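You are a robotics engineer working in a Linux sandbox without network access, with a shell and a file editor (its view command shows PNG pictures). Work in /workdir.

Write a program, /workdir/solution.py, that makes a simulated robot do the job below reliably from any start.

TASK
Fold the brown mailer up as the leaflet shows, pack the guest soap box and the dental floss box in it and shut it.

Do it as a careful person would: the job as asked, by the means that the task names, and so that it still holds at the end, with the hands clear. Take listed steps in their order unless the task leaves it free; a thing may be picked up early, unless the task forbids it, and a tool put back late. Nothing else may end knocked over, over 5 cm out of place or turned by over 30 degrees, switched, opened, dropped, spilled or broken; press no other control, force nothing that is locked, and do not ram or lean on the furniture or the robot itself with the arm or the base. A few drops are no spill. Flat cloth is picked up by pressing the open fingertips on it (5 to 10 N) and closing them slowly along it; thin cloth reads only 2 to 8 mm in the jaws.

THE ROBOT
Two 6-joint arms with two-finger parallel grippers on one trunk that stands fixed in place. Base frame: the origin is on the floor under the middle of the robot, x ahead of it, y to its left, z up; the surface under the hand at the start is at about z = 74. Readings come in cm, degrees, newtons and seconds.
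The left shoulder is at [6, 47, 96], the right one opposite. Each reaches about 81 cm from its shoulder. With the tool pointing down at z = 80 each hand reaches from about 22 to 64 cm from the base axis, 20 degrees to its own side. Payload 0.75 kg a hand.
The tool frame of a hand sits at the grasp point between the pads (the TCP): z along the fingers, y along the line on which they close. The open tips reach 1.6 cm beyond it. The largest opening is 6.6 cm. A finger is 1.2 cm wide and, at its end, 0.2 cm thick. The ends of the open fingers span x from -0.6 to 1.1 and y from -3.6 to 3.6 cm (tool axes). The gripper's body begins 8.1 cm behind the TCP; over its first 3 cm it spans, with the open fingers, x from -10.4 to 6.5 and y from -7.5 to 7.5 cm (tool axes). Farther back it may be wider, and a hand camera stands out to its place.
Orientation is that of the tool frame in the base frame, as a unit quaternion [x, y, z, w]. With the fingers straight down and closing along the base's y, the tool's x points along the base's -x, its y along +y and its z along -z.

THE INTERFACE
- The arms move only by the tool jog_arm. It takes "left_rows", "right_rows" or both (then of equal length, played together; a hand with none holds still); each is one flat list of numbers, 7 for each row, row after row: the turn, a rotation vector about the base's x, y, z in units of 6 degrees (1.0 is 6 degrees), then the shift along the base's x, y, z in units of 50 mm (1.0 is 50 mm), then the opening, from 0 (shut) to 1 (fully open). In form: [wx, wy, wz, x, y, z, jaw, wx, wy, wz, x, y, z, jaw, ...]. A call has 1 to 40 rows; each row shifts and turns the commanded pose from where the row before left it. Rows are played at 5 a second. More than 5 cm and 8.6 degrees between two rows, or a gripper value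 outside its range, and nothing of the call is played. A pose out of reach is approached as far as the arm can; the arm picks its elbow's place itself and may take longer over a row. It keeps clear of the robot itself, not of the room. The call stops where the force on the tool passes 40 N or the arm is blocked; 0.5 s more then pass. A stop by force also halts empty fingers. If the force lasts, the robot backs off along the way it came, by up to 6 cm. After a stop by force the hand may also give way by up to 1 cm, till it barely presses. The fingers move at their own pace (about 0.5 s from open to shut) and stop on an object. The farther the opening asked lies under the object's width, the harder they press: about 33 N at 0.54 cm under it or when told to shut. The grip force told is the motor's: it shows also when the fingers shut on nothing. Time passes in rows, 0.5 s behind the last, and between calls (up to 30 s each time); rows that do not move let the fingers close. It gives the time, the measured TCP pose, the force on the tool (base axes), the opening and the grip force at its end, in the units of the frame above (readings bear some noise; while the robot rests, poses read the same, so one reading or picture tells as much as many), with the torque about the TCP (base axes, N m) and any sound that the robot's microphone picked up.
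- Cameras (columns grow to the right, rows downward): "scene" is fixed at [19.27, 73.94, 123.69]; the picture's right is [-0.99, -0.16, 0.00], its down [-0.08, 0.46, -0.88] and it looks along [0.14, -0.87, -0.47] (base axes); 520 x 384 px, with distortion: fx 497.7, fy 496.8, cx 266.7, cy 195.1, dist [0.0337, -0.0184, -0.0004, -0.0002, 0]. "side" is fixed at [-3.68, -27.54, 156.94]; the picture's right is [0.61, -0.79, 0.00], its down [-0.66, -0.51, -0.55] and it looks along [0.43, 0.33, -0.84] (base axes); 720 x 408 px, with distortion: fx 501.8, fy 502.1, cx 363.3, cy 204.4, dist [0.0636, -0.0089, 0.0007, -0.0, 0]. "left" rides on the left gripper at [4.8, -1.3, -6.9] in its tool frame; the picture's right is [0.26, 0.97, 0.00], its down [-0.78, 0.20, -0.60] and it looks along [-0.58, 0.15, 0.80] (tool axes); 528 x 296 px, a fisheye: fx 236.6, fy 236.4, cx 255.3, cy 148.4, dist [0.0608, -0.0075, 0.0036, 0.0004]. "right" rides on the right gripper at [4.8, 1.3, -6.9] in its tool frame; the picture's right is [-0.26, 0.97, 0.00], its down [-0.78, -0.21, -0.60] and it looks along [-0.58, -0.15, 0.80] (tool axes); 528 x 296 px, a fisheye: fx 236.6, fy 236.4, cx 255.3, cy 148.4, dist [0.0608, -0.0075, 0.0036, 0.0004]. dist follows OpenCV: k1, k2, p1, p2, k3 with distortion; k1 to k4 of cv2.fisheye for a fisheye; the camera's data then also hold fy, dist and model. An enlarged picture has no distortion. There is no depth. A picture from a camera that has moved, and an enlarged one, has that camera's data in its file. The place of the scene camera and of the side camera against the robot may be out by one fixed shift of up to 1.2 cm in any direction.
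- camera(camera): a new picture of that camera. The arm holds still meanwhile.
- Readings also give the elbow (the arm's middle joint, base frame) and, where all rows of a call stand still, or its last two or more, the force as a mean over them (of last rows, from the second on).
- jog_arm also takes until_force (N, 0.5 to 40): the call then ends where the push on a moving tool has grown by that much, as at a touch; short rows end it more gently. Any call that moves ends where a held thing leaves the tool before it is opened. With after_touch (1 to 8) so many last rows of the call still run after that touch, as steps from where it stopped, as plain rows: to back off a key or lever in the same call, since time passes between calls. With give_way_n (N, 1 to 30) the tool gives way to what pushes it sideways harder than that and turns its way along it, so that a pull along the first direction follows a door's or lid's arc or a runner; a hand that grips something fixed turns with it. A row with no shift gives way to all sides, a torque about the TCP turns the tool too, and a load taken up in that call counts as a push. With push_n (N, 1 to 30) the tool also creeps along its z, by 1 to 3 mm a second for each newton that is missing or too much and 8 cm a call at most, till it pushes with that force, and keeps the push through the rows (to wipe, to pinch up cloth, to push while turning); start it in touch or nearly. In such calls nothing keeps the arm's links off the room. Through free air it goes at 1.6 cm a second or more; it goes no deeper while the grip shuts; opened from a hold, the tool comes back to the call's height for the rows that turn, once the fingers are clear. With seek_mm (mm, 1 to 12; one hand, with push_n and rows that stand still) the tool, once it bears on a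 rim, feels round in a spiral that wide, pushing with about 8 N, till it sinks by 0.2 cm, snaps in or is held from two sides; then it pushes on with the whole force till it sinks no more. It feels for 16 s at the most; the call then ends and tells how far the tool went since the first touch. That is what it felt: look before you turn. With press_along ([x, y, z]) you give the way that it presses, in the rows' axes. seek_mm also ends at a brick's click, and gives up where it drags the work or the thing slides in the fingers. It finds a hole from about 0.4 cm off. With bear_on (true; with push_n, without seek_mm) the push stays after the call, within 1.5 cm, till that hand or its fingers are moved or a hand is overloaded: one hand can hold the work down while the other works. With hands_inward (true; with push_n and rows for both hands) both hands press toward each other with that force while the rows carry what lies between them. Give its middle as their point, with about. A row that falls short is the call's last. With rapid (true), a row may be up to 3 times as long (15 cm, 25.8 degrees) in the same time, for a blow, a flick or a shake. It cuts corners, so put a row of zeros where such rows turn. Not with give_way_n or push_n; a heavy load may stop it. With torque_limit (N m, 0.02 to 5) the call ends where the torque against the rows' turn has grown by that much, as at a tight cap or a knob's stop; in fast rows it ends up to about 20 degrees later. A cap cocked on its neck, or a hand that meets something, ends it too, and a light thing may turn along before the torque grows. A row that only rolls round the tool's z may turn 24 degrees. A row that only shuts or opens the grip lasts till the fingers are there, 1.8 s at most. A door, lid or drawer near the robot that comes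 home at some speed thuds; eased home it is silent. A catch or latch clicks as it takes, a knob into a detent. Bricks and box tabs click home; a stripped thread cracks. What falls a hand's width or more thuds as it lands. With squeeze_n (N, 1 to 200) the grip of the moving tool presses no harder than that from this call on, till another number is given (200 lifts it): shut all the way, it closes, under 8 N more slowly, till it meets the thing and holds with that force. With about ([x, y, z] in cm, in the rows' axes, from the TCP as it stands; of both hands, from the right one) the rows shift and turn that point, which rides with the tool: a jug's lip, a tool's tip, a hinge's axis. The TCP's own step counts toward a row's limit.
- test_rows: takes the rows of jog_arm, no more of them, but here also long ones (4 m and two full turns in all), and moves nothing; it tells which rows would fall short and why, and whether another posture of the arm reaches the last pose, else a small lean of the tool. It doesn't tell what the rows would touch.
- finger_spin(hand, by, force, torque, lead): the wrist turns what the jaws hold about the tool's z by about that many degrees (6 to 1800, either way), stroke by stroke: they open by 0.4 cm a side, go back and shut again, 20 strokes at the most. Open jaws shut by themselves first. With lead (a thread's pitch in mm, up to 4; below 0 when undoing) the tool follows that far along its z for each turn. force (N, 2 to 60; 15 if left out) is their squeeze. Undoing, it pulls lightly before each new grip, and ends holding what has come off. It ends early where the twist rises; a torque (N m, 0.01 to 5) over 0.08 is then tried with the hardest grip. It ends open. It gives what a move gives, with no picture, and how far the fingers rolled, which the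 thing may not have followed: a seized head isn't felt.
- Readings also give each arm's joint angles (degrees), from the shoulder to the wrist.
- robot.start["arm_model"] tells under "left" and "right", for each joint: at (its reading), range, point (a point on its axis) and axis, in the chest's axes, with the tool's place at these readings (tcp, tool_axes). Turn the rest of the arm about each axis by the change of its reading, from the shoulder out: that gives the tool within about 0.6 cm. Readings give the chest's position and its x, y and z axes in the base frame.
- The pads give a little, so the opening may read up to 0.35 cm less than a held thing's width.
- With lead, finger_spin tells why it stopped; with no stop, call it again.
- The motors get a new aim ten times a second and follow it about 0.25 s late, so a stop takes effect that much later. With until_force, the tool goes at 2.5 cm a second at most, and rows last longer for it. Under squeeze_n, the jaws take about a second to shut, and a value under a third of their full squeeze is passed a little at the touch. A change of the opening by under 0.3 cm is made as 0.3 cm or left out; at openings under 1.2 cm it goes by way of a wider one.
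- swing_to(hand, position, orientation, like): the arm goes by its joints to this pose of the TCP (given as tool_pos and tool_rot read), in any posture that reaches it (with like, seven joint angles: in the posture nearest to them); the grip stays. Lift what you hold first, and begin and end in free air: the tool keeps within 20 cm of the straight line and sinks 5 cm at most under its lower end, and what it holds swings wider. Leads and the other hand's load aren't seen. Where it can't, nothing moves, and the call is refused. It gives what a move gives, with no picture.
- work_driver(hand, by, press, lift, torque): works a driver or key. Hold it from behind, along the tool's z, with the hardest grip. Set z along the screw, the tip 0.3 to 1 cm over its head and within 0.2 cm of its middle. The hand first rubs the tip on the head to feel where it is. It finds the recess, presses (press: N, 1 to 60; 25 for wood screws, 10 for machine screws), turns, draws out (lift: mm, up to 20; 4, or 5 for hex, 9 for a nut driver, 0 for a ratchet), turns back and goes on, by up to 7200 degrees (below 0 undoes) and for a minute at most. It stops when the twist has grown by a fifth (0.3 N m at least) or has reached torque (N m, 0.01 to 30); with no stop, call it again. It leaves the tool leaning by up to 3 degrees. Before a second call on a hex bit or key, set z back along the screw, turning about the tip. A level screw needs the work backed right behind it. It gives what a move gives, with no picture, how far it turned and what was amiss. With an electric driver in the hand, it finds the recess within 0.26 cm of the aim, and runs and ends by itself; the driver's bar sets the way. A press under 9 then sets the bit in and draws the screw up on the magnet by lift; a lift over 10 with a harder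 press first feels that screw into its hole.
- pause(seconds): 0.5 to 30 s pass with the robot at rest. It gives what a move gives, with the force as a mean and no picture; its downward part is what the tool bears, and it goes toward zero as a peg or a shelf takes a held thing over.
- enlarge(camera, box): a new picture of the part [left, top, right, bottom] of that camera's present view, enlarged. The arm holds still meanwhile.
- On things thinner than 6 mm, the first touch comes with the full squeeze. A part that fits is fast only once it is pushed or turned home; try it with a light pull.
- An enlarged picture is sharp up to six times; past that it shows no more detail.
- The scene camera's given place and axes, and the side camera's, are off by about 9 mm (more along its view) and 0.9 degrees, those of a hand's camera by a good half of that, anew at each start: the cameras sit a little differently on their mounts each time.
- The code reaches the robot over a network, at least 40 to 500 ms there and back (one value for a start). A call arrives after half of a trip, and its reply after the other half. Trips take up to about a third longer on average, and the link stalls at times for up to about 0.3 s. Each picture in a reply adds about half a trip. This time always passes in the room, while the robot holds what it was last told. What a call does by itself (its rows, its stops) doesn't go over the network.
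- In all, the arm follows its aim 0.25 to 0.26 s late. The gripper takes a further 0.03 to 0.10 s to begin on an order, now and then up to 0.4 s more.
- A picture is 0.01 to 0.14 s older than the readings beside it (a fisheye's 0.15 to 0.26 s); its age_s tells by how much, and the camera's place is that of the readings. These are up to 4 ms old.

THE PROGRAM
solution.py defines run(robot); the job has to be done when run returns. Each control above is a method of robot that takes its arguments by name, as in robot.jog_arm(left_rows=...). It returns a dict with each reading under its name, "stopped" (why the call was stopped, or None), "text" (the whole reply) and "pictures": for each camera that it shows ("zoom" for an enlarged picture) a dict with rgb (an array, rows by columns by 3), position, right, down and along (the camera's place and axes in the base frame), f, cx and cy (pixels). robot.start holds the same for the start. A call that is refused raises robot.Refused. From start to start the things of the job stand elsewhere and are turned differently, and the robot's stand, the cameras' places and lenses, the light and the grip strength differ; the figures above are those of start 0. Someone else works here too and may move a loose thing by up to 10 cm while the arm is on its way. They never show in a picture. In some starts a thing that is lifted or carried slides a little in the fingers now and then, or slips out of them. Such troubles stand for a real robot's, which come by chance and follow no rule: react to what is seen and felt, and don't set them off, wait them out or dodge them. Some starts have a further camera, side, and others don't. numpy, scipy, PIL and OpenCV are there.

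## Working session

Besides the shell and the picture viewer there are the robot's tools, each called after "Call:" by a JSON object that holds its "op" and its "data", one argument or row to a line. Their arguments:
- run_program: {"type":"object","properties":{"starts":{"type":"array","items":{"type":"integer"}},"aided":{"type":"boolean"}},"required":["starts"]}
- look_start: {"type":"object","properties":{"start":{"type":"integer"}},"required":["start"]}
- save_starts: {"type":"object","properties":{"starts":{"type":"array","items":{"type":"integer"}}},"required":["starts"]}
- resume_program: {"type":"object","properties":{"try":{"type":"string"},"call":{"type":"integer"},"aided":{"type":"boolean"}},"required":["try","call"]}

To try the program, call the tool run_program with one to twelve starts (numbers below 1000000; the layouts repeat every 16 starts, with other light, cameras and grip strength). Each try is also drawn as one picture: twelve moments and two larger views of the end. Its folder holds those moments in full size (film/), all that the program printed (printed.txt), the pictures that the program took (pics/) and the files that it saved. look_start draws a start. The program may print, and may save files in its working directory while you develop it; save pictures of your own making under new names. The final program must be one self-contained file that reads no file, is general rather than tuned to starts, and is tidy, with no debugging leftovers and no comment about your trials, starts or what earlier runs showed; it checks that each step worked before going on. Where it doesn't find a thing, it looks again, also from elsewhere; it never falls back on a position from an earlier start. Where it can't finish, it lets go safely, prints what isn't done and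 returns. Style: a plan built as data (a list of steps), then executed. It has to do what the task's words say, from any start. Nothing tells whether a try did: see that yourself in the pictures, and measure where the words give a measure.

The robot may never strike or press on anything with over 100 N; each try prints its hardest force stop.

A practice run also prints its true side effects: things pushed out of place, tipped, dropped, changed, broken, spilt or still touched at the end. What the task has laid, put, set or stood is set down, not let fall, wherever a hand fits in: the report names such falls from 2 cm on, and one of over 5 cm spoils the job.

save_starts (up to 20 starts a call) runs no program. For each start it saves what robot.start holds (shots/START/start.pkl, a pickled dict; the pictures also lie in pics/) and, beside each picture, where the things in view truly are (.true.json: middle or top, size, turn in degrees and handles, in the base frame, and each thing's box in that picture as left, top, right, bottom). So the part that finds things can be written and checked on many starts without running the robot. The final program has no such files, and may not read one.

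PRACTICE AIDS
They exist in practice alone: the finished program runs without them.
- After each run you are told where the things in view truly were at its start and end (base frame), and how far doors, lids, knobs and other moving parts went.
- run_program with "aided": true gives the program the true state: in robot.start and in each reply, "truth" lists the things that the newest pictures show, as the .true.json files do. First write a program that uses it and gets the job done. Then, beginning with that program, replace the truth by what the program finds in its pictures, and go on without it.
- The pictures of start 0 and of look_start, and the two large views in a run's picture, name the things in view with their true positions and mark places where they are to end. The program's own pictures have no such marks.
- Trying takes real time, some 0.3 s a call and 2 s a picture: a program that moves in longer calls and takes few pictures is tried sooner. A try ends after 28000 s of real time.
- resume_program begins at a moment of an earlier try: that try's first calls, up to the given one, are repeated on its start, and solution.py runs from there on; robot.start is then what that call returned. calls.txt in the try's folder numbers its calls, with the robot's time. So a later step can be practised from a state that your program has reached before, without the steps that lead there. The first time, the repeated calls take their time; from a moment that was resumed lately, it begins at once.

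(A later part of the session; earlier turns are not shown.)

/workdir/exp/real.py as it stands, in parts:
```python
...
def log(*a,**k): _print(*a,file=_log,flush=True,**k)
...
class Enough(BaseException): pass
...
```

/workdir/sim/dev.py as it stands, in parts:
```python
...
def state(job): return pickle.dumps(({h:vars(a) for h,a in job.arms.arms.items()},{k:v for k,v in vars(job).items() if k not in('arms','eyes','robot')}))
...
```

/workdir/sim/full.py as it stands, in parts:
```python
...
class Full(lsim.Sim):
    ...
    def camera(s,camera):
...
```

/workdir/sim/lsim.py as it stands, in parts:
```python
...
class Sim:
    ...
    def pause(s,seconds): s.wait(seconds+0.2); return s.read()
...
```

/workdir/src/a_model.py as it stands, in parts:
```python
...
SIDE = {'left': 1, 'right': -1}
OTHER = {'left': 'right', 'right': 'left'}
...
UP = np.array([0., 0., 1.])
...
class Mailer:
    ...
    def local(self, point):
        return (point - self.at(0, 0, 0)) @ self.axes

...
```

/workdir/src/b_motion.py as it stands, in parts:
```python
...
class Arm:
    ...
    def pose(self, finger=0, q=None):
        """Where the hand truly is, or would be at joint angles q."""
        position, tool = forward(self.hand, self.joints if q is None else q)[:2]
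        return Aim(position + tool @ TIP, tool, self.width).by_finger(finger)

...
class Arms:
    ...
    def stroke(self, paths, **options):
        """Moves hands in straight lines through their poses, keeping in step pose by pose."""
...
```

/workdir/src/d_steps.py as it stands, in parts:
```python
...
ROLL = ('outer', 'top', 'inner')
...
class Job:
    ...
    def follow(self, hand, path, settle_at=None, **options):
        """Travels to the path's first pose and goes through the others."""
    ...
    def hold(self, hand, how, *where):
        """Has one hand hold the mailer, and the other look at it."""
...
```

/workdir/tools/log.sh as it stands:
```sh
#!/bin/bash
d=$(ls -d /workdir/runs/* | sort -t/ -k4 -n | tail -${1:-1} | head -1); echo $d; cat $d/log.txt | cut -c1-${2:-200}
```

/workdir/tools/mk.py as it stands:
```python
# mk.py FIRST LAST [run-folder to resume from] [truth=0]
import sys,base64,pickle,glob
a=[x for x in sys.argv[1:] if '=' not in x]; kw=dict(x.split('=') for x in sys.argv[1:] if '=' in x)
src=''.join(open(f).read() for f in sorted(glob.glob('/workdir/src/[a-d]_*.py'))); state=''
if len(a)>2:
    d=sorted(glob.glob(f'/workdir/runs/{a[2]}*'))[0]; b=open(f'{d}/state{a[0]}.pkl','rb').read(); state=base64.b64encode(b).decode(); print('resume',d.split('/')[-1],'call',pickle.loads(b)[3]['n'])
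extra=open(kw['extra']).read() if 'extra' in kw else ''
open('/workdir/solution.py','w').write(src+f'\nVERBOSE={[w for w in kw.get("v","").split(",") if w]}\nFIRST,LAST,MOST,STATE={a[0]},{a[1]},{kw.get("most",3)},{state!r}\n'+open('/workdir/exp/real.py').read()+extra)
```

```bash
cd /workdir && tools/log.sh 1 220 | grep -v " aim "
```

```text
/workdir/runs/066_start3
pinch tip [-0.31 -8.2   1.78] F [-1.  0. 16.] w 0.86 gf 24.6 [np.float64(90.0), np.float64(70.1), np.float64(109.9)] ['right back ear', 'right front ear', 'right inner', 'right outer', 'right top', 'right wing']
f0 tip [-0.29 -8.21  1.79] F [-0. -1. 14.] w 0.89 gf 6.0 [np.float64(90.0), np.float64(70.3), np.float64(109.8)] ['right back ear', 'right front ear', 'right inner', 'right outer', 'right top', 'right wing']
f7 tip [-0.27 -8.22  1.78] F [-0.  1. 18.] w 0.92 gf 6.4 [np.float64(90.0), np.float64(70.3), np.float64(109.8)] ['right back ear', 'right front ear', 'right inner', 'right outer', 'right top', 'right wing']
f14 tip [-0.26 -8.23  1.76] F [ 3.  3. 29.] w 0.92 gf 6.6 [np.float64(90.0), np.float64(70.3), np.float64(109.8)] ['right back ear', 'right front ear', 'right inner', 'right outer', 'right top', 'right wing']
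f20 tip [-0.24 -8.22  1.76] F [ 0.  0. 36.] w 0.92 gf 6.8 [np.float64(89.9), np.float64(71.2), np.float64(108.9)] ['right back ear', 'right front ear', 'right inner', 'right outer', 'right top', 'right wing']
   STOP call 446 stopped in row 4 (right hand): the force on the tool passed its limit at 47 N (the readings are from after the stop); the commanded pose is now the measured one
!! Trouble with "roll the right side in": stopped in row 4 (right hand): the force on the tool passed its limit at 47 N (the readings are from after the stop); the commanded pose is now the measured one
      err M 0.7 -0.4 -1.4 | lbe=-10 lfe=-9 lt=7 li=-8 rbe=-8 rfe=-8 rt=20 ri=-18 share 0.54
#28 [23] roll right side in t856 c452 M 43.7 -2.8 1.6 | front=89 back=88 lbe=79 lfe=80 lo=90 lt=89 li=90 rbe=81 rfe=82 ro=92 rt=90 ri=90 UNDONE
      err M 0.8 -0.4 -1.0 | lbe=-10 lfe=-9 lt=7 li=-8 rfe=-10 rt=21 ri=-18 share 0.50
   STOP call 466 stopped in row 8 (right hand): the force on the tool passed its limit at 40 N (the readings are from after the stop); the commanded pose is now the measured one
!! Trouble with "roll the right side in": stopped in row 8 (right hand): the force on the tool passed its limit at 40 N (the readings are from after the stop); the commanded pose is now the measured one
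      err M 0.7 -0.4 -0.7 | lbe=-10 lt=7 li=-7 rbe=-7 rfe=-8 share 0.56
#29 [23] roll right side in t893 c472 M 44.0 -2.1 5.3 | ro=50 rt=51 ri=67 UNDONE
      err M 0.6 -0.6 -1.1 | lbe=-10 lfe=-9 lt=7 li=-7 rfe=-8 share 0.50
   STOP call 487 stopped in row 8 (right hand): the force on the tool passed its limit at 40 N (the readings are from after the stop); the commanded pose is now the measured one
!! Trouble with "roll the right side in": stopped in row 8 (right hand): the force on the tool passed its limit at 40 N (the readings are from after the stop); the commanded pose is now the measured one
      err M 0.7 -0.4 -0.9 | lbe=-10 lt=6 li=-7 rfe=-9 ro=7 share 0.56
#30 [23] roll right side in t934 c493 M 44.4 -1.3 9.1 | ro=45 rt=47 UNDONE
      err M 0.7 -0.4 -0.9 | lfe=-9 lt=6 li=-7 rfe=-9 ro=7 share 0.57
      err M 0.7 -0.4 -0.8 | lbe=-11 lfe=-8 lt=6 li=-7 rbe=-7 rfe=-9 share 0.60
#31 [3] line mailer up t966 c509 M 44.0 -3.3 1.2 | rbe=77 ro=40 
```

```bash
cd /workdir && export OMP_NUM_THREADS=1; cat > exp/x_drag.py <<'EOF'

def _roll(self,hand):
    at=partial(self.over_side,hand); A=self.arms; a=A[hand]; spy=A.robot
    def rep(tag):
        r=spy.pause(seconds=0.5); spy.camera(camera=hand); t=spy.true
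        log(tag,'tip',self.mailer.local(a.pose(-SIDE[hand]).point),'F',a.force.round(),'w',a.width,'gf',r[hand+'_gripper_force'],*[round(t[hand+' '+n],1) for n in ROLL],t.state[:3]); spy.fresh=set()
    self.hold(OTHER[hand],'clamp')
    pinch=at(8.5,0.9,finger=0,rows=5)
    try:
        self.follow(hand,[at(4.5,z,opening=5.5) for z in(9,7,2)]+[at(6.5,0.9,opening=2.8),pinch,pinch],1); rep('pinch')
        a.squeeze=12
        for dip in(93,96,99,102,105):
            A.stroke({hand:[at(8.0,0.9,dip,force=-4*UP,rows=3)]}); rep('dip%d'%dip)
        a.squeeze=200
        A.stroke({hand:[at(7.5,0.9,100,opening=3,rows=4)]}); rep('open')
    finally: raise Enough()
Job.roll_side=_roll
EOF
python3 tools/mk.py 27 99 064_start3 extra=exp/x_drag.py
```

```text
resume 064_start3 call 420
```

Call:
{"op": "resume_program", "data": {
  "try": "064_start3",
  "call": 420,
  "aided": true
}}

```text
start 3: the program ran to its end; ended at 849 s after 26 calls; force stops 0; side effects: order box front is still touched; picture: runs/067_start3/film.png
truly, at the start (base frame, cm): brown mailer middle [43.6, 0.8, 74.1], turned -157.0 degrees; guest soap box middle [67.2, 34.4, 74.9], turned 73.0 degrees; brown mailer inside top [43.8, 0.5, 74.3], turned -157.0 degrees; dental floss box middle [26.8, -20.0, 74.8], turned -71.0 degrees; brown mailer right back ear middle [36.8, -10.6, 74.1], turned to 0.0 degrees (shut 90.0, open 0.0); brown mailer right wall top middle [29.8, -5.0, 74.1], turned to -0.0 degrees (shut 90.0, open 0.0); brown mailer right outer wall middle [32.8, -3.7, 74.1], turned to -0.0 degrees (shut 90.0, open 0.0); brown mailer right inner wall middle [26.9, -6.2, 74.1], turned to -0.0 degrees (shut 90.0, open 0.0); brown mailer right lid wing middle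 [40.8, -17.7, 74.1], turned to 0.0 degrees (shut 90.0, open 0.0); brown mailer back wall middle [46.8, -6.6, 74.1], turned to -0.0 degrees (shut 90.0, open 0.0); brown mailer right front ear middle [30.7, 3.9, 74.1], turned to -0.0 degrees (shut 90.0, open 0.0); brown mailer lid middle [49.8, -13.9, 74.1], turned to -0.0 degrees (shut 90.0, open 0.0); brown mailer front wall middle [40.5, 8.2, 74.1], turned to 0.0 degrees (shut 90.0, open 0.0); brown mailer left front ear middle [50.4, 12.3, 74.1], turned to -0.0 degrees (shut 90.0, open 0.0); brown mailer tuck flap middle [52.8, -20.8, 74.1], turned to -0.0 degrees (shut 90.0, open 0.0); brown mailer left back ear middle [56.6, -2.3, 74.1], turned to 0.0 degrees (shut 90.0, open 0.0)
truly, at the end (base frame, cm): brown mailer middle [42.7, -2.8, 74.2], turned -90.0 degrees; guest soap box middle [56.0, 31.7, 74.9], turned 68.0 degrees; brown mailer inside top [43.1, -2.8, 74.3], turned -90.0 degrees; dental floss box middle [34.9, -36.5, 74.8], turned -103.0 degrees; brown mailer right outer wall middle [42.7, -11.6, 77.1], turned to 89.6 degrees (shut 90.0, open 0.0); brown mailer right inner wall middle [42.7, -10.9, 77.3], turned to 99.6 degrees (shut 90.0, open 0.0); brown mailer right front ear middle [39.7, -11.3, 77.0], turned to 89.4 degrees (shut 90.0, open 0.0); brown mailer right back ear middle [45.6, -11.3, 77.0], turned to 89.4 degrees (shut 90.0, open 0.0); brown mailer right wall top middle [42.7, -11.3, 80.0], turned to 79.6 degrees (shut 90.0, open 0.0); brown mailer front wall middle [37.5, -2.8, 77.0], turned to 88.8 degrees (shut 90.0, open 0.0); brown mailer left front ear middle [39.7, 5.7, 77.0], turned to 89.4 degrees (shut 90.0, open 0.0); brown mailer left inner wall middle [42.7, 5.4,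 77.2], turned to 97.3 degrees (shut 90.0, open 0.0); brown mailer left wall top middle [42.7, 5.8, 80.0], turned to 81.9 degrees (shut 90.0, open 0.0); brown mailer left outer wall middle [42.7, 6.1, 77.1], turned to 89.6 degrees (shut 90.0, open 0.0); brown mailer right lid wing middle [48.0, -12.6, 85.0], turned to 0.1 degrees (shut 90.0, open 0.0); brown mailer back wall middle [47.9, -2.8, 77.1], turned to 89.2 degrees (shut 90.0, open 0.0)
truly, parts that move: brown mailer right back ear turns from 90 (shut) to 0 (open) degrees: 0 at the start, 0 to 90 on the way, 89.4 at the end; brown mailer right wall top turns from 90 (shut) to 0 (open) degrees: -0 at the start, -0 to 80 on the way, 79.6 at the end; brown mailer right outer wall turns from 90 (shut) to 0 (open) degrees: -0 at the start, -0 to 90.4 on the way, 89.6 at the end; brown mailer right inner wall turns from 90 (shut) to 0 (open) degrees: -0 at the start, -0 to 110.2 on the way, 99.6 at the end; brown mailer right lid wing turns from 90 (shut) to 0 (open) degrees: 0 at the start, 0 to 0.1 on the way, 0.1 at the end; brown mailer back wall turns from 90 (shut) to 0 (open) degrees: -0 at the start, -0 to 89.2 on the way, 89.2 at the end; brown mailer right front ear turns from 90 (shut) to 0 (open) degrees: -0 at the start, -0 to 90 on the way, 89.4 at the end; brown mailer lid turns from 90 (shut) to 0 (open) degrees: -0 at the start, -0.5 to -0 on the way, -0.5 at the end
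```

```bash
cd /workdir && tools/log.sh 1 220 | grep -v " aim "
```

```text
/workdir/runs/067_start3
pinch tip [-0.3  -7.85  1.71] F [7. 8. 1.] w 0.86 gf 24.9 90.0 69.9 110.2 [42.9 -2.5  2. ]
dip93 tip [-0.23 -7.84  1.69] F [-10. -15.  22.] w 0.86 gf 13.6 90.2 70.4 109.7 [43.  -2.5  2. ]
dip96 tip [-0.16 -7.83  1.63] F [ -6. -11.  20.] w 0.92 gf 12.4 90.3 71.9 108.2 [43.  -2.5  2. ]
dip99 tip [-0.1  -7.83  1.58] F [ -6. -12.  18.] w 1.06 gf 13.8 90.4 75.0 105.2 [43.  -2.4  2. ]
dip102 tip [-0.02 -7.81  1.51] F [ -7. -13.  18.] w 1.29 gf 13.0 90.4 77.7 102.7 [43.  -2.4  3. ]
   TXT call 441 heard: click
dip105 tip [ 0.03 -7.77  1.43] F [ -9. -14.  19.] w 1.58 gf 13.6 90.4 80.0 100.3 [43.1 -2.4  3. ]
open tip [-0.26 -7.79  0.8 ] F [10. 10. -6.] w 3.04 gf 1.2 89.6 79.6 99.6 [42.7 -2.8  0. ]
```

```bash
cd /workdir && ls && wc src/* && cat src/d_steps.py
```

```text
exp
keep
pics
runs
shots
sim
solution.py
src
start0
tools
view
  241  1187  8989 src/a_model.py
  327  1947 16624 src/b_motion.py
  412  2614 21766 src/c_vision.py
  805  4847 42070 src/d_steps.py
 1785 10595 89449 total


# ---------------------------------------------------------------- the steps

def pointing(heading, dip, roll=0, lean=0):
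    """Tool axes in the mailer's frame, as for the left hand.

    heading 0 points to the lid and 90 inward, dip 90 is straight down; roll 0 has the hand camera
    underneath; lean then tips the whole hand toward the robot."""
    return rot_y(-lean) @ rot_z(-heading) @ rot_y(90 + dip) @ rot_z(roll)


def slide_in(start, distance):
    """A fingertip is set on the table and moved ahead just above it."""
    ahead = unit(start.axes[:, 2] * (1, 1, 0))
    start = start.but(point=(*start.point[:2], TABLE + 0.15))
    return [start.moved(3 * UP), start.moved(0.9 * UP), start.but(rows=3),
            start.moved(distance * ahead + 0.45 * UP, pace=0.7)]


WALLS = {'back': 1, 'front': -1}
ROLL = ('outer', 'top', 'inner')
INSIDE_PIN = ('pin', (0.3, 2.5), (90, 70, 60, 12))
PACKING = pointing(0, 70, 180)
ELBOW_ROOM = 30.5           # the hands work low over the table this far to either side of the mailer


class Job:
    def __init__(self, robot):
        self.robot = robot
        self.arms = Arms(robot)
        self.eyes = Eyes(robot, self.arms)
        self.mailer = Mailer(34, 0, 0)
        self.seen = False           # whether nothing has touched the mailer since the last look
        self.room = None
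        self.places = {}
        self.goods = {}
        self.packed = {}            # for each packed good, how far to the left it lies
        self.holds = {}
        self.secured = Counter()    # for each side and the lid, how sure it is that it was pressed home

    def attempt(self, step):
        """Does a step, then looks at the mailer."""
        self.guarded(step, *step.act)
        self.seen = False
        for _ in range(2 * self.is_surveyed()):
            self.guarded(step, Job.look, step.moves)

    def guarded(self, step, method, *arguments):
        try:
            method(self, *arguments)
        except (Failed, self.robot.Refused) as trouble:
            print(f'Trouble with "{step.words}": {trouble}')
            self.back_off()

    # -------- helpers

    def aim(self, hand, point, axes, opening, finger=0, force=(0, 0, 0), mailer=None, **more):
        """A pose given in the mailer's frame as for the left hand, mirrored for the right one."""
        mailer = mailer or self.mailer
        s, frame = SIDE[hand], mailer.axes
        mirror = np.diag([1, s, 1])
        return Aim(mailer.at(*mirror @ point), frame @ mirror @ axes @ mirror, opening, s * finger,
                   frame @ mirror @ force, **more)

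    def seen_by(self, hand, panel, u, v, z, mailer=None):
        """Where a point of the flat blank is in the mailer's frame, both mirrored for the right hand."""
        s, mailer = SIDE[hand], mailer or self.mailer
        return mailer.local(mailer.point(panel, u, s * v, z)) * (1, s, 1)

    def obstacles(self):
        frames = self.mailer.frames()
        points = np.vstack([PANEL_POINTS[name] @ axes.T + shift for name, (axes, shift) in frames.items()])
        return np.c_[points, np.full(len(points), 0.3)]

    def travel(self, paths):
        self.arms.travel(paths, self.obstacles())

    def follow(self, hand, path, settle_at=None, **options):
        """Travels to the path's first pose and goes through the others."""
        self.travel({hand: path})
        if settle_at is not None:
            if settle_at:
                self.arms.stroke({hand: path[1:settle_at + 1]})
            self.arms.settle(hand)
        rest = path[(settle_at or 0) + 1:]
        if rest:
            self.arms.stroke({hand: rest}, **options)

    def together(self, path_of, settle_at):
        paths = {hand: path_of(hand) for hand in SIDE}
        self.travel(paths)
        if settle_at:
            self.arms.stroke({hand: path[1:settle_at + 1] for hand, path in paths.items()})
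        self.arms.settle(*SIDE)
        self.arms.stroke({hand: path[settle_at + 1:] for hand, path in paths.items()})

    def peer(self, hand, place, axes, distance):
        """The pose from which a hand's camera sees a place over its fingertips."""
        camera = place - axes @ (CLEAR_SIGHT * (1, SIDE[hand], 1)) * distance
        return Aim(camera + axes @ (TIP - (4.8, -1.3 * SIDE[hand], -6.9)), axes, FULL_OPEN)

    def sight(self, hand, axes, target, distance, mailer=None):
        """The same for a place and axes given in the mailer's frame."""
        aim = self.aim(hand, target, axes, 0, mailer=mailer)
        return self.peer(hand, aim.point, aim.axes, distance)

    def views_from(self, axes, target, distance, mailer=None):
        self.travel({hand: [self.sight(hand, axes, target, distance, mailer)] for hand in SIDE if hand not in self.holds})
        self.arms.wait(0.5)
        return [self.eyes.view(hand) for hand in SIDE]

    def lookout(self):
        return (pointing(80, 48), (2, 2, 7), 29) if self.is_tray() else (pointing(85, 68), (0, 7, 2), 27)

    def stand_by(self, *hands):
        self.travel({hand: [self.sight(hand, *self.lookout())] for hand in hands})

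    def look(self, unsure=()):
        """Finds the mailer and its folds anew, if need be from higher up."""
        if self.seen:
            return
        hidden = [crease for crease in CREASES if not carried_by('lid', crease)
                  and (self.is_tray() or crease.split()[0] in self.holds)]
        if self.is_tray():
            self.mailer = self.mailer.but({crease: 89 for crease in hidden})
        for lookout in (self.lookout(), (pointing(90, 84), (0, 0, 0), 40), (pointing(70, 77), (0, 0, 0), 36)):
            x, y, heading = self.mailer.state[:3]
            views = self.views_from(*lookout, Mailer(np.clip(x, 30, 46), np.clip(y, -8, 8), np.clip(heading, -10, 10)))
            mailer, share = self.eyes.track(views, self.mailer, unsure, set(hidden) - set(WALLS))
            if share > 0.42:
                moved = np.linalg.norm(mailer.at(0, 0, 0) - self.mailer.at(0, 0, 0))
                self.mailer, self.seen = mailer, True
                if self.holds and moved > 2.5:
                    raise Failed('the mailer has slipped from under the hand')
                return
            if self.holds:
                raise Failed('the mailer is not where it is held')
        raise Failed('the mailer is not to be seen')

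    def over(self, hand, place):
        """Tool axes that suit a place on the table: straight down when near, leaning when far."""
        x, y, _ = place - shoulder(hand)
        return pointing(-np.degrees(np.arctan2(y, x)), np.interp(np.hypot(x, y), (35, 60), (90, 62)))

    def survey(self):
        """Finds the flat mailer, tunes arms and cameras on it, and chooses where on the table to work."""
        views = [self.eyes.view(hand) for hand in SIDE]
        views += self.views_from(pointing(50, 90), (4, 27, 0), 38) + self.views_from(pointing(90, 89), (2, 5, 0), 38)
        mailer, match = search_blank(views[2:] + [View(self.robot.camera(camera='scene')['pictures']['scene'])])
        if match < 0.3:
            self.mailer = Mailer(self.mailer.state[0] + 5, 0, 0)
            raise Failed('the flat mailer is not to be seen')
        x, y, _ = mailer.at(4, 0, 0)
        self.mailer, middle = mailer, Mailer(np.clip(x, 34, 42), np.clip(y, -7, 7), 0)
        for axes, target, distance in [(pointing(90, 72, 65), (-3, 6, 0), 21), (pointing(90, 80), (0, 8, 0), 19),
                                       (pointing(100, 55, -20), (2, 0, 5), 22), (pointing(100, 50, -90), (9, 5, 0), 22),
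                                       (pointing(90, 75, -70), (5, 7, 0), 22), (pointing(30, 75, -50), (4, 12, 0), 22)]:
            views += self.views_from(axes, target, distance, middle)
        self.mailer, share = self.eyes.calibrate(views, mailer)
        if share < SURE_SHARE:
            self.mailer = Mailer(34, 0, 0)
            raise Failed('the pictures of the mailer do not agree')
        found = {name: search_good(views[:6], name) for name in GOODS}
        self.goods = {name: Good(name, place, None) for name, place in found.items() if place is not None}
        self.room = room_on_table(views[:6], self.mailer, self.goods.values())
        self.places = {'blank': self.best_place(33, 26.5), 'box': self.best_place(41, 12)}

    def room_at(self, points):
        return sample(self.room, points[..., 1::-1] - GRID[0, 0, 1::-1])

    def best_place(self, liked, length):
        """Where the mailer has room on the table and both hands reach it well."""
        needed = [(u, s * v, 0) for s in (1, -1) for u, v in
                  [(-9, 16), (-4, 20), (-1, 23), (9, 16), (0.7 * length, 12.6), (length, 6), (length, 0)]]
        places = corners(np.arange(30, 45), np.arange(-6, 7), (0,))
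        room = self.room_at(places[:, None] + needed)
        return places[np.argmin(np.abs(places - (liked, 0, 0)) @ (1, 1.2, 0) + 4 * np.maximum(2 - room, 0).max(1))]

    # -------- holding the mailer

    def hold(self, hand, how, *where):
        """Has one hand hold the mailer, and the other look at it."""
        if self.holds != {hand: (how, where)}:
            self.let_go()
            self.stand_by(OTHER[hand])
            self.holds, self.seen = {hand: (how, where)}, False
            self.follow(hand, getattr(self, how)(hand, *where), 1)
            excess = self.arms[hand].force[2] - 25
            if excess > 0:
                self.arms.stroke({hand: [self.arms[hand].aim.but(force=self.arms[hand].aim.force + excess * UP, rows=1)]})
        self.look()

    def let_go(self):
        holds, self.holds = self.holds, {}
        for hand, (how, _) in holds.items():
            free = self.arms[hand].aim.but(force=(0, 0, 0), rows=3)
            free = free.but(opening=3) if how == 'clamp' else free.moved(0.8 * UP)
            self.seen = False
            self.arms.stroke({hand: [free, free.backed(6, pace=3, rows=1).moved(2 * UP)]})

    def back_off(self):
        """Sets down what is carried, and frees both hands from whatever they were doing."""
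        self.holds, self.seen = {}, False
        for hand in SIDE:
            arm = self.arms[hand]
            if arm.squeeze == GENTLE_SQUEEZE and arm.width > 1:
                with suppress(Failed, self.robot.Refused):
                    self.arms.stroke({hand: [arm.pose().but(point=(*arm.pose().point[:2], TABLE + 1), opening=0)]},
                                     until_force=12)
            arm.squeeze = FULL_SQUEEZE
            free = arm.pose().moved(0.4 * UP, opening=min(arm.width + 2, FULL_OPEN), rows=4)
            if free.point[2] < TABLE + 24:
                with suppress(Failed, self.robot.Refused):
                    self.arms.stroke({hand: [free, free.backed(6, rows=1).moved(2 * UP)]})

    def pin(self, hand, place, posture, opening=0, force=19):
        """Presses the card down with both fingertips; place is that of the one nearer the lid."""
        axes = pointing(*posture)
        on = self.aim(hand, (*place, CARD + 0.5 * abs(axes[2, 0])), axes, opening, 1).by_finger(0)
        return [on.backed(4).moved(3 * UP), on.moved(0.8 * UP), on.but(force=-force * UP, rows=4)]

    def clamp(self, hand, mailer=None):
        """Grips the front wall, stands it upright and presses it down."""
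        shape = (mailer or self.mailer).copy()

        def at(angle, opening, **more):
            shape['front'] = angle
            point = self.seen_by(hand, 'front', -HALF_DEPTH - 3.8, 2.6, CARD / 2, shape)
            return self.aim(hand, point, pointing(90, 54, 180, 90 - angle), opening, mailer=shape, **more)

        now, upright = self.mailer['front'], 90 if any(map(self.is_rolled, SIDE)) else 86.5
        return [at(now, 3).backed(6), at(now, 3), at(now, 0, rows=3), at(upright, 0, force=-10 * UP, rows=3)]

    def work_place(self):
        return self.places['blank' if self.mailer['back'] < 60 else 'box']

    def line_up(self):
        """Slides the mailer to where it is worked on, with its lid away from the robot."""
        self.let_go()
        self.look()
        standing = max(self.mailer[hand + ' outer'] for hand in SIDE) > 20
        if standing:
            self.hold(self.nearer_hand(self.mailer.at(0, 0, 0)), 'clamp')
        stages = [self.mailer.copy() for _ in range(6)]
        for stage, part in zip(stages, np.linspace(0, 1, 6)):
            stage.state[:3] += part * (self.work_place() - stage.state[:3])
        if standing:
            self.arms.stroke({hand: [self.clamp(hand, stage)[-1].but(force=(0, 0, 0)) for stage in stages]
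                              for hand in self.holds})
            self.mailer = stages[-1]
            self.let_go()
            return
        turned = self.mailer.state[2]
        spread = rot_z(-turned / 2)[:, 1] * np.interp(abs(turned), (10, 25), (11.5, 8))

        def slide(hand):
            path = [Aim(stage.at(*vec(2, 0, CARD + 0.2) + SIDE[hand] * spread), pointing(95 * SIDE[hand], 62), 0,
                        force=-5 * UP, pace=1, rows=2) for stage in stages]
            path[1:] = [b.but(force=b.force + 3 * unit(b.point - a.point + 1e-9)) for a, b in zip(path, path[1:])]
            return [path[0].moved(lift * UP, force=(0, 0, 0)) for lift in (3, 0.8)] + path + [path[-1].but(force=-5 * UP)] \
                + [path[-1].moved(lift * UP, force=(0, 0, 0), pace=3) for lift in (0.8, 4)]

        self.together(slide, 1)
        self.mailer = stages[-1]

    # -------- the goods

    def nearer_hand(self, place):
        return 'left' if place[1] > 0 else 'right'

    def find(self, name):
        """Looks for a good where it was last seen, then in the mailer, then all over the table."""
        last = [self.goods.pop(name).place] if name in self.goods else []
        places = last + [self.mailer.at(0, 0, 0)] + list(corners((36, 54), (22, -22, 42, -42), (TABLE,)))
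        for place in places:
            hand = self.nearer_hand(place)
            if self.is_tray() and self.is_within(place):
                self.travel({hand: [self.aim(hand, (-0.5, 0, 12), PACKING, FULL_OPEN)]})
                guesses = [self.mailer.at(0.4, v, CARD) for v in (2.7, -2.7)]
            else:
                self.travel({hand: [self.peer(hand, place, self.over(hand, place), 36 if self.is_by_the_lid(place) else 24)]})
                guesses = [None]
            self.arms.wait(0.5)
            for guess in guesses:
                good = self.eyes.spot(hand, name, guess)
                if good:
                    self.goods[name] = good
                    return good
            self.stand_by(hand)
        raise Failed(f'the {name} is not to be seen')

    def slide_good(self, good, goal):
        """Draws a good along with the fingertips on its top."""
        hand = self.nearer_hand(good.place)
< truncated lines 314-539 >
...n at(*outside('outer', HALF_WIDTH + 4.3, outer), max(outer - 26, 28), np.interp(outer, (70, 90), (5, 12)),
                      FULL_OPEN, 1)

        if outer > 75:
            path = [at(4.5, z, opening=5.5) for z in (9, 7, 2)]
        elif curl > 60:
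            path = [behind(outer - 15).backed(7)] + [behind(angle) for angle in np.linspace(outer - 15, 90, 4)] \
                + [at(9, 4.4, dip, lean, opening, 1, force=(0, -push, 0), rows=4)
                   for dip, lean, opening, push in [(66, 16, 6, 3.5), (73, 22, 4.8, 3), (77, 26, 4.1, 1.5)]]
        else:
            path = [on(15, 0, 4, 48, 5).backed(3), on(22, 0, 4, 48, 5), on(40, 5, 4, 48, 5), on(58, 7, 4, 52, 5),
                    on(72, 9, 3.5, 60, 5), on(86, 20, 3, 66, 10), on(90, 45, 2.8, 68, 16), on(90, 68, 2.8, 72, 22),
                    on(90, 90, 2.8, 74), on(90, 110, 2.8, 76)]
        if outer <= 75:
            path += [on(90, 130, 3.4, 80), on(90, 142, 4.4, 86), on(90, 152, 5.2)]
        pinch = at(8.5, 0.9, finger=0, rows=5)
        if outer <= 84:
            self.secured[hand], self.arms.heard = 0, ''
        self.follow(hand, path + [on(90, 165, 5.3), pinch, pinch], 1)
        self.arms[hand].squeeze = SLIDING_SQUEEZE
        self.arms.stroke({hand: [pinch, pinch.but(force=-14 * UP, rows=7)]})
        self.arms[hand].squeeze = FULL_SQUEEZE
        free = pinch.but(opening=2.4, rows=3)
        self.arms.stroke({hand: [free.but(opening=0.8, force=-6 * UP), free, free.backed(7)]})
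        self.mailer = self.mailer.but(dict.fromkeys(names, 90))
        self.latch_side(hand, outer > 84)

    def latch_side(self, hand, stood):
        """Presses on a rolled side till its tab clicks; one that stands through three such tries also counts."""
        if 'click' not in self.arms.heard:
            over = self.over_side(hand, 8.25, 7.3, opening=0.35, finger=0, rows=3)
            self.arms.stroke({hand: [over]})
            self.arms.settle(hand)
            press = over.moved(-1.2 * UP, force=-15 * UP, rows=2)
            self.arms.stroke({hand: [press, press.but(rows=4), over]})
        self.arms.stroke({hand: [self.over_side(hand, 12, 11, 80, pace=3)]})
        self.secured[hand] += 1 if 'click' in self.arms.heard else 0.5 * stood

    def fold_tuck(self, hand):
        """Grips the tuck flap and turns it forward."""
        self.hold(OTHER[hand], 'steady')
        shape, start = self.mailer.copy(), self.mailer['tuck']

        def at(angle, opening=0, **more):
            shape['tuck'] = angle
            point = self.seen_by(hand, 'tuck', TUCK_HINGE + 3.4, 5.3, CARD / 2, shape)
            axes = pointing(90, 18, 0, shape['back'] + shape['lid'] + angle - 90)
            return self.aim(hand, point, axes, opening, **more)

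        self.follow(hand, [at(start, 4).backed(6), at(start, 4), at(start, rows=5)]
                    + [at(angle) for angle in np.linspace(start, 118, 9)], 0)
        self.arms.wait(1)
        self.arms.stroke({hand: [at(100), at(84), at(68), at(68, 3, rows=3), at(68, 3).backed(7, pace=2.5)]})
        self.mailer['tuck'] = 62

    def bend_wing(self, hand):
        """Grips a wing of the lid and turns it forward."""
        self.hold(OTHER[hand], 'steady')
        wing = hand + ' wing'
        start, lean = self.mailer[wing], self.mailer['back'] + self.mailer['lid'] - 90

        def at(angle, opening=0, **more):
            point = self.seen_by(hand, wing, LID_HINGE + 5.6, WING_HINGE + 2.4, CARD / 2, self.mailer.but({wing: angle}))
            return self.aim(hand, point, pointing(90 - angle, 15, 0, lean), opening, **more)

        self.follow(hand, [at(start, 4.5).backed(7), at(start, 4.5), at(start, rows=6)]
                    + [at(angle) for angle in np.linspace(start, 86, 7)], 0)
        self.arms.wait(3)
        self.arms.stroke({hand: [at(66), at(48), at(48, 4, rows=3), at(48, 4).backed(6, pace=2.5)]})
        self.mailer[wing] = 45

    def press_wing(self, hand):
        """Pushes a wing on toward the lid, and pinches its edge against the lid so that it stays square."""
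        self.hold(OTHER[hand], 'steady')
        wing = hand + ' wing'
        start, axes = self.mailer[wing], pointing(90, 15, 0, self.mailer['back'] + self.mailer['lid'] - 90)

        def at(angle, behind=0.15, **more):
            out = np.interp(angle, (110, 135), (3.7, 4.9))
            point = self.seen_by(hand, wing, LID_HINGE + 5.6, WING_HINGE + out, CARD / 2 - behind,
                                 self.mailer.but({wing: angle}))
            opening = out * sin(angle) + CARD + np.interp(angle, (125, 150), (1, 0))
            return self.aim(hand, point, axes, opening, -1, **{'pace': 0.8, **more}).backed(-1.3 * ramp(angle, 130, 150))

        self.follow(hand, [at(start, 1).backed(6), at(start, 1, pace=1.5)]
                    + [at(angle) for angle in np.linspace(start, 165, 12)], 1)
        self.arms.wait(7)
        pinch = at(165).by_finger(SIDE[hand])
        free = pinch.moved(0.5 * SIDE[hand] * pinch.axes[:, 1], opening=FULL_OPEN, rows=8)
        self.arms.stroke({hand: [free, free.but(rows=2), free.backed(11, pace=2)]})
        self.mailer[wing] = 95

    def steady(self, hand):
        """Presses on the top of a side wall; the lower fingertip, set against the wall, places the upper one."""
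        on = self.aim(hand, (-0.8, 8.05, 6.1), pointing(90, 27, -90), 1.5, -1, -18 * UP, rows=4)
        above = on.moved(0.65 * UP, force=(0, 0, 0), pace=0.6)
        beside = above.moved(2 * SIDE[hand] * self.mailer.axes[:, 1])
        return [beside.backed(3), beside, above, on]

    def on_lid(self, hand, angle, behind=0.15, **more):
        """The shut fingertips on the outside of the lid, near the tuck flap."""
        point = self.seen_by(hand, 'lid', TUCK_HINGE - 1.8, 3, CARD / 2 - behind, self.mailer.but({'lid': angle}))
        return self.aim(hand, point, pointing(90, 38, 180, np.interp(angle, (0, 70), (-23, 0))), 0, **{'pace': 1, **more})

    def lower_lid(self, hand):
        self.hold(OTHER[hand], 'steady')
        lid = self.mailer['lid']
        self.follow(hand, [self.on_lid(hand, lid, 2.3).backed(5), self.on_lid(hand, lid, 2.3)]
                    + [self.on_lid(hand, angle) for angle in np.linspace(lid, 70, 8)], 1)
        self.arms.wait(3)
        path = [self.on_lid(hand, angle) for angle in (55, 40, 30)]
        self.arms.stroke({hand: path + [path[-1].backed(5, pace=2)]})
        self.mailer['lid'] = 38

    def tuck_in(self, hand):
        """Pinches the tuck flap under the lid, near the steadying hand, and leads it behind the front wall."""
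        self.hold(OTHER[hand], 'steady')

        def at(lid, tuck, push=0.0, gap=0.0, **more):
            back = np.interp(push, (0, 3), (self.mailer['back'], 85))
            shape = self.mailer.but({'back': back, 'lid': lid, 'tuck': tuck})
            return self.aim(hand, self.seen_by(hand, 'tuck', TUCK_HINGE + 3.2, -3.5, -0.1, shape),
                            pointing(90, 40, 180, back + lid + tuck / 2 - 180), 6.4 * cos(tuck / 2) + 0.4 + gap, 1,
                            -push * vec(cos(back + lid), 0, sin(back + lid)), **{'pace': 0.7, **more})

        def atop(lid, press, **more):
            point = self.seen_by(hand, 'lid', TUCK_HINGE - 3.2, -3.5, -0.1, self.mailer.but({'back': 87, 'lid': lid}))
            return self.aim(hand, point, pointing(90, 40, 180, 8), 5.8, -1, -press * UP, **{'pace': 0.7, **more})

        lid, tuck = self.mailer['lid'], self.mailer['tuck']
        tipped = min(lid + 10, 62)
        reach = at(lid, tuck, pace=1.5).moved(self.mailer.frames()['lid'][0] @ (0.9, 0, -1.1))
        bend = [at(tipped + part * (45 - tipped), tuck + part * (115 - tuck), 5 * part, ramp(part, 0, 0.3), rows=2)
                for part in np.linspace(0, 1, 5)]
        self.follow(hand, [reach.backed(5), reach, at(tipped, tuck).moved(0.7 * UP)] + bend + [at(45, 115, 5, rows=6)]
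                    + [at(angle, 115, 3) for angle in np.linspace(45, 72, 6)], 1)
        self.arms.stroke({hand: [atop(70, 1, rows=5), atop(83, 4)]})
        self.arms.stroke({hand: [atop(70, 0), atop(65, 0).backed(9, pace=2)]})
        self.mailer['lid'], self.mailer['tuck'] = 83, 93

    def shut_lid(self, hand):
        self.hold(OTHER[hand], 'steady')
        above, press = self.on_lid(hand, self.mailer['lid'], 1.5), self.on_lid(hand, 93, force=-13 * UP, rows=5)
        self.follow(hand, [above.backed(5), above, self.on_lid(hand, 90, force=-3 * UP, pace=0.6), press, press,
                           self.on_lid(hand, 80, rows=3), self.on_lid(hand, 80).backed(5, pace=2)], 1)
        self.mailer['lid'] = self.mailer['tuck'] = 90
        self.secured['lid'] = 1
        self.let_go()

    # -------- what counts as done

    def is_surveyed(self):
        return bool(self.places)

    def is_within(self, place):
        return bool(np.all(np.abs(self.mailer.local(place)[:2]) < (HALF_DEPTH, HALF_WIDTH)))

    def is_by_the_lid(self, place):
        return self.mailer['back'] > 20 and np.linalg.norm(self.mailer.local(place)) < 27

    def is_aside(self, name):
        """Whether a good lies out of the hands' way and within easy reach."""
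        if name not in self.goods:
            return False
        place = self.goods[name].place
        return all(abs(place[1] - y) > ELBOW_ROOM for _, y, _ in self.places.values()) and place[0] > 26 \
            and np.linalg.norm((place - shoulder(self.nearer_hand(place)))[:2]) < 56.5

    def is_cleared(self, name):
        return self.is_tray() or self.is_aside(name)

    def is_lined_up(self):
        if not self.places:
            return False
        off = self.mailer.state[:3] - self.work_place()
        begun = self.mailer.state[3:].max() > 7
        return self.is_tucked() or max(np.hypot(*off[:2]), abs(off[2]) / 2.5) < (3.5 if begun else 1.8)

    def is_flicked(self, hand, wall):
        return self.mailer[f'{hand} {wall} ear'] > 7 or self.mailer[wall] > 12

    def is_lifted(self, wall):
        return self.mailer[wall] >= 22

    def is_upright(self, wall):
        return self.mailer[wall] > 80 or any(self.mailer[f'{hand} {wall} ear'] > 45 for hand in SIDE)

    def is_turned_in(self, hand, wall):
        return self.mailer[f'{hand} {wall} ear'] > 70 or self.mailer[hand + ' outer'] > 30

    def is_curled(self, hand):
        return self.seen_by(hand, hand + ' inner', 0, 20.85, 0)[2] > 0.8 or self.mailer[hand + ' outer'] > 30

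    def is_rolled(self, hand):
        return self.secured[hand] >= 1 and self.mailer[hand + ' outer'] > 75

    def is_tray(self):
        return all(map(self.is_rolled, SIDE))

    def is_packed(self, name):
        return name in self.packed

    def is_folded(self, degrees, crease):
        return self.mailer[crease] > degrees or self.is_tucked()

    def is_square(self, wing):
        return self.is_folded(76 if self.mailer['lid'] > 28 else 87, wing)

    def is_tucked(self):
        return self.mailer['lid'] > 65

    def is_shut(self):
        return self.secured['lid'] and self.mailer['lid'] > 84


def panel_points(outline, gap=1.5):
    """Points spread over a panel."""
    low, high = outline.min(0), outline.max(0)
    grid = corners(*[np.linspace(a, b, int((b - a) / gap) + 2) for a, b in zip(low, high)], (CARD / 2,))
    inside = [cv2.pointPolygonTest(outline.astype(np.float32), tuple(p[:2]), True) > -0.2 for p in grid]
    return np.vstack([grid[inside], np.c_[outline, np.full(len(outline), CARD / 2)]])


PANEL_POINTS = {name: panel_points(panel['outline']) for name, panel in PANELS.items()}


# ---------------------------------------------------------------- the plan

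# act and done are a method of Job with its arguments; moves names the parts to look at afterwards.
# A step that is not needed is left as it is once its tries are used up.
Step = namedtuple('Step', 'words act done moves tries needed', defaults=((), 4, True))


def make_plan():
    plan = [Step('find the mailer', (Job.survey,), (Job.is_surveyed,))]
    plan += [Step(f'slide the {name} aside', (Job.set_aside, name), (Job.is_cleared, name), tries=3, needed=False)
             for name in GOODS]
    plan += [Step('line the mailer up', (Job.line_up,), (Job.is_lined_up,), tries=10, needed=False)]
    for wall in WALLS:
        plan += [Step(f'lift the {hand} {wall} ear', (Job.flick_ear, hand, wall), (Job.is_flicked, hand, wall),
                      [f'{hand} {wall} ear'], 6) for hand in SIDE]
        moves = [wall] + [f'{hand} {wall} ear' for hand in SIDE]
        plan += [Step(f'lift the {wall} wall', (Job.raise_wall, wall), (Job.is_lifted, wall), moves),
                 Step(f'stand the {wall} wall up', (Job.raise_wall, wall), (Job.is_folded, 72, wall), moves),
                 Step(f'square the {wall} wall', (Job.raise_wall, wall), (Job.is_upright, wall), moves, 1, False)]
    for hand in ('right', 'left'):
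        plan += [Step(f'turn the {hand} {wall} ear in', (Job.fold_ear, hand, wall), (Job.is_turned_in, hand, wall),
                      [f'{hand} {wall} ear']) for wall in ('front', 'back')]
        plan += [Step(f'lift the {hand} side', (Job.flick_side, hand), (Job.is_curled, hand), [hand + ' outer'], 6)]
    for hand in SIDE:
        plan += [Step(f'raise the {hand} side', (Job.raise_side, hand), (Job.is_folded, 24, hand + ' outer'), [hand], 5),
                 Step(f'roll the {hand} side in', (Job.roll_side, hand), (Job.is_rolled, hand), [hand], 6)]
    plan += [Step(f'pack the {name}', (Job.pack, name), (Job.is_packed, name), tries=7) for name in GOODS]
    plan += [Step('bend the tuck flap', (Job.fold_tuck, 'right'), (Job.is_folded, 40, 'tuck'), ['tuck'])]
    for hand in ('right', 'left'):
        wing = hand + ' wing'
        plan += [Step(f'bend the {wing}', (Job.bend_wing, hand), (Job.is_folded, 30, wing), [wing]),
                 Step(f'square the {wing}', (Job.press_wing, hand), (Job.is_square, wing), [wing])]
    return plan + [Step('lower the lid', (Job.lower_lid, 'left'), (Job.is_folded, 28, 'lid'), ['lid']),
                   Step('tuck the flap in', (Job.tuck_in, 'left'), (Job.is_tucked,), ['lid', 'tuck'], 6),
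                   Step('press the lid shut', (Job.shut_lid, 'left'), (Job.is_shut,), ['lid', 'tuck'])]


def work(job, plan):
    """Always does the first step that is not done, and looks at what came of it."""
    tried = Counter()
    while True:
        left = [step for step in plan
                if not step.done[0](job, *step.done[1:]) and (step.needed or tried[step.words] < step.tries)]
        if not left or tried[left[0].words] == left[0].tries:
            return left
        step = left[0]
        tried[step.words] += 1
        job.attempt(step)


def run(robot):
    job = Job(robot)
    for hand in SIDE:
        job.arms.anchor(hand)
    left = work(job, make_plan())
    with suppress(Failed, robot.Refused):
        job.let_go()
        job.stand_by(*SIDE)
    print('Not done: ' + ', '.join(step.words for step in left if step.needed) if left else 'The mailer is packed and shut.')
```

```bash
cd /workdir && cat exp/x_drag.py; cat tools/mk.py; cat tools/log.sh
```

```text
def _roll(self,hand):
    at=partial(self.over_side,hand); A=self.arms; a=A[hand]; spy=A.robot
    def rep(tag):
        r=spy.pause(seconds=0.5); spy.camera(camera=hand); t=spy.true
        log(tag,'tip',self.mailer.local(a.pose(-SIDE[hand]).point),'F',a.force.round(),'w',a.width,'gf',r[hand+'_gripper_force'],*[round(t[hand+' '+n],1) for n in ROLL],t.state[:3]); spy.fresh=set()
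    self.hold(OTHER[hand],'clamp')
    pinch=at(8.5,0.9,finger=0,rows=5)
    try:
        self.follow(hand,[at(4.5,z,opening=5.5) for z in(9,7,2)]+[at(6.5,0.9,opening=2.8),pinch,pinch],1); rep('pinch')
        a.squeeze=12
        for dip in(93,96,99,102,105):
            A.stroke({hand:[at(8.0,0.9,dip,force=-4*UP,rows=3)]}); rep('dip%d'%dip)
        a.squeeze=200
        A.stroke({hand:[at(7.5,0.9,100,opening=3,rows=4)]}); rep('open')
    finally: raise Enough()
Job.roll_side=_roll
# mk.py FIRST LAST [run-folder to resume from] [truth=0]
import sys,base64,pickle,glob
a=[x for x in sys.argv[1:] if '=' not in x]; kw=dict(x.split('=') for x in sys.argv[1:] if '=' in x)
src=''.join(open(f).read() for f in sorted(glob.glob('/workdir/src/[a-d]_*.py'))); state=''
if len(a)>2:
    d=sorted(glob.glob(f'/workdir/runs/{a[2]}*'))[0]; b=open(f'{d}/state{a[0]}.pkl','rb').read(); state=base64.b64encode(b).decode(); print('resume',d.split('/')[-1],'call',pickle.loads(b)[3]['n'])
extra=open(kw['extra']).read() if 'extra' in kw else ''
open('/workdir/solution.py','w').write(src+f'\nVERBOSE={[w for w in kw.get("v","").split(",") if w]}\nFIRST,LAST,MOST,STATE={a[0]},{a[1]},{kw.get("most",3)},{state!r}\n'+open('/workdir/exp/real.py').read()+extra)
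#!/bin/bash
d=$(ls -d /workdir/runs/* | sort -t/ -k4 -n | tail -${1:-1} | head -1); echo $d; cat $d/log.txt | cut -c1-${2:-200}
```

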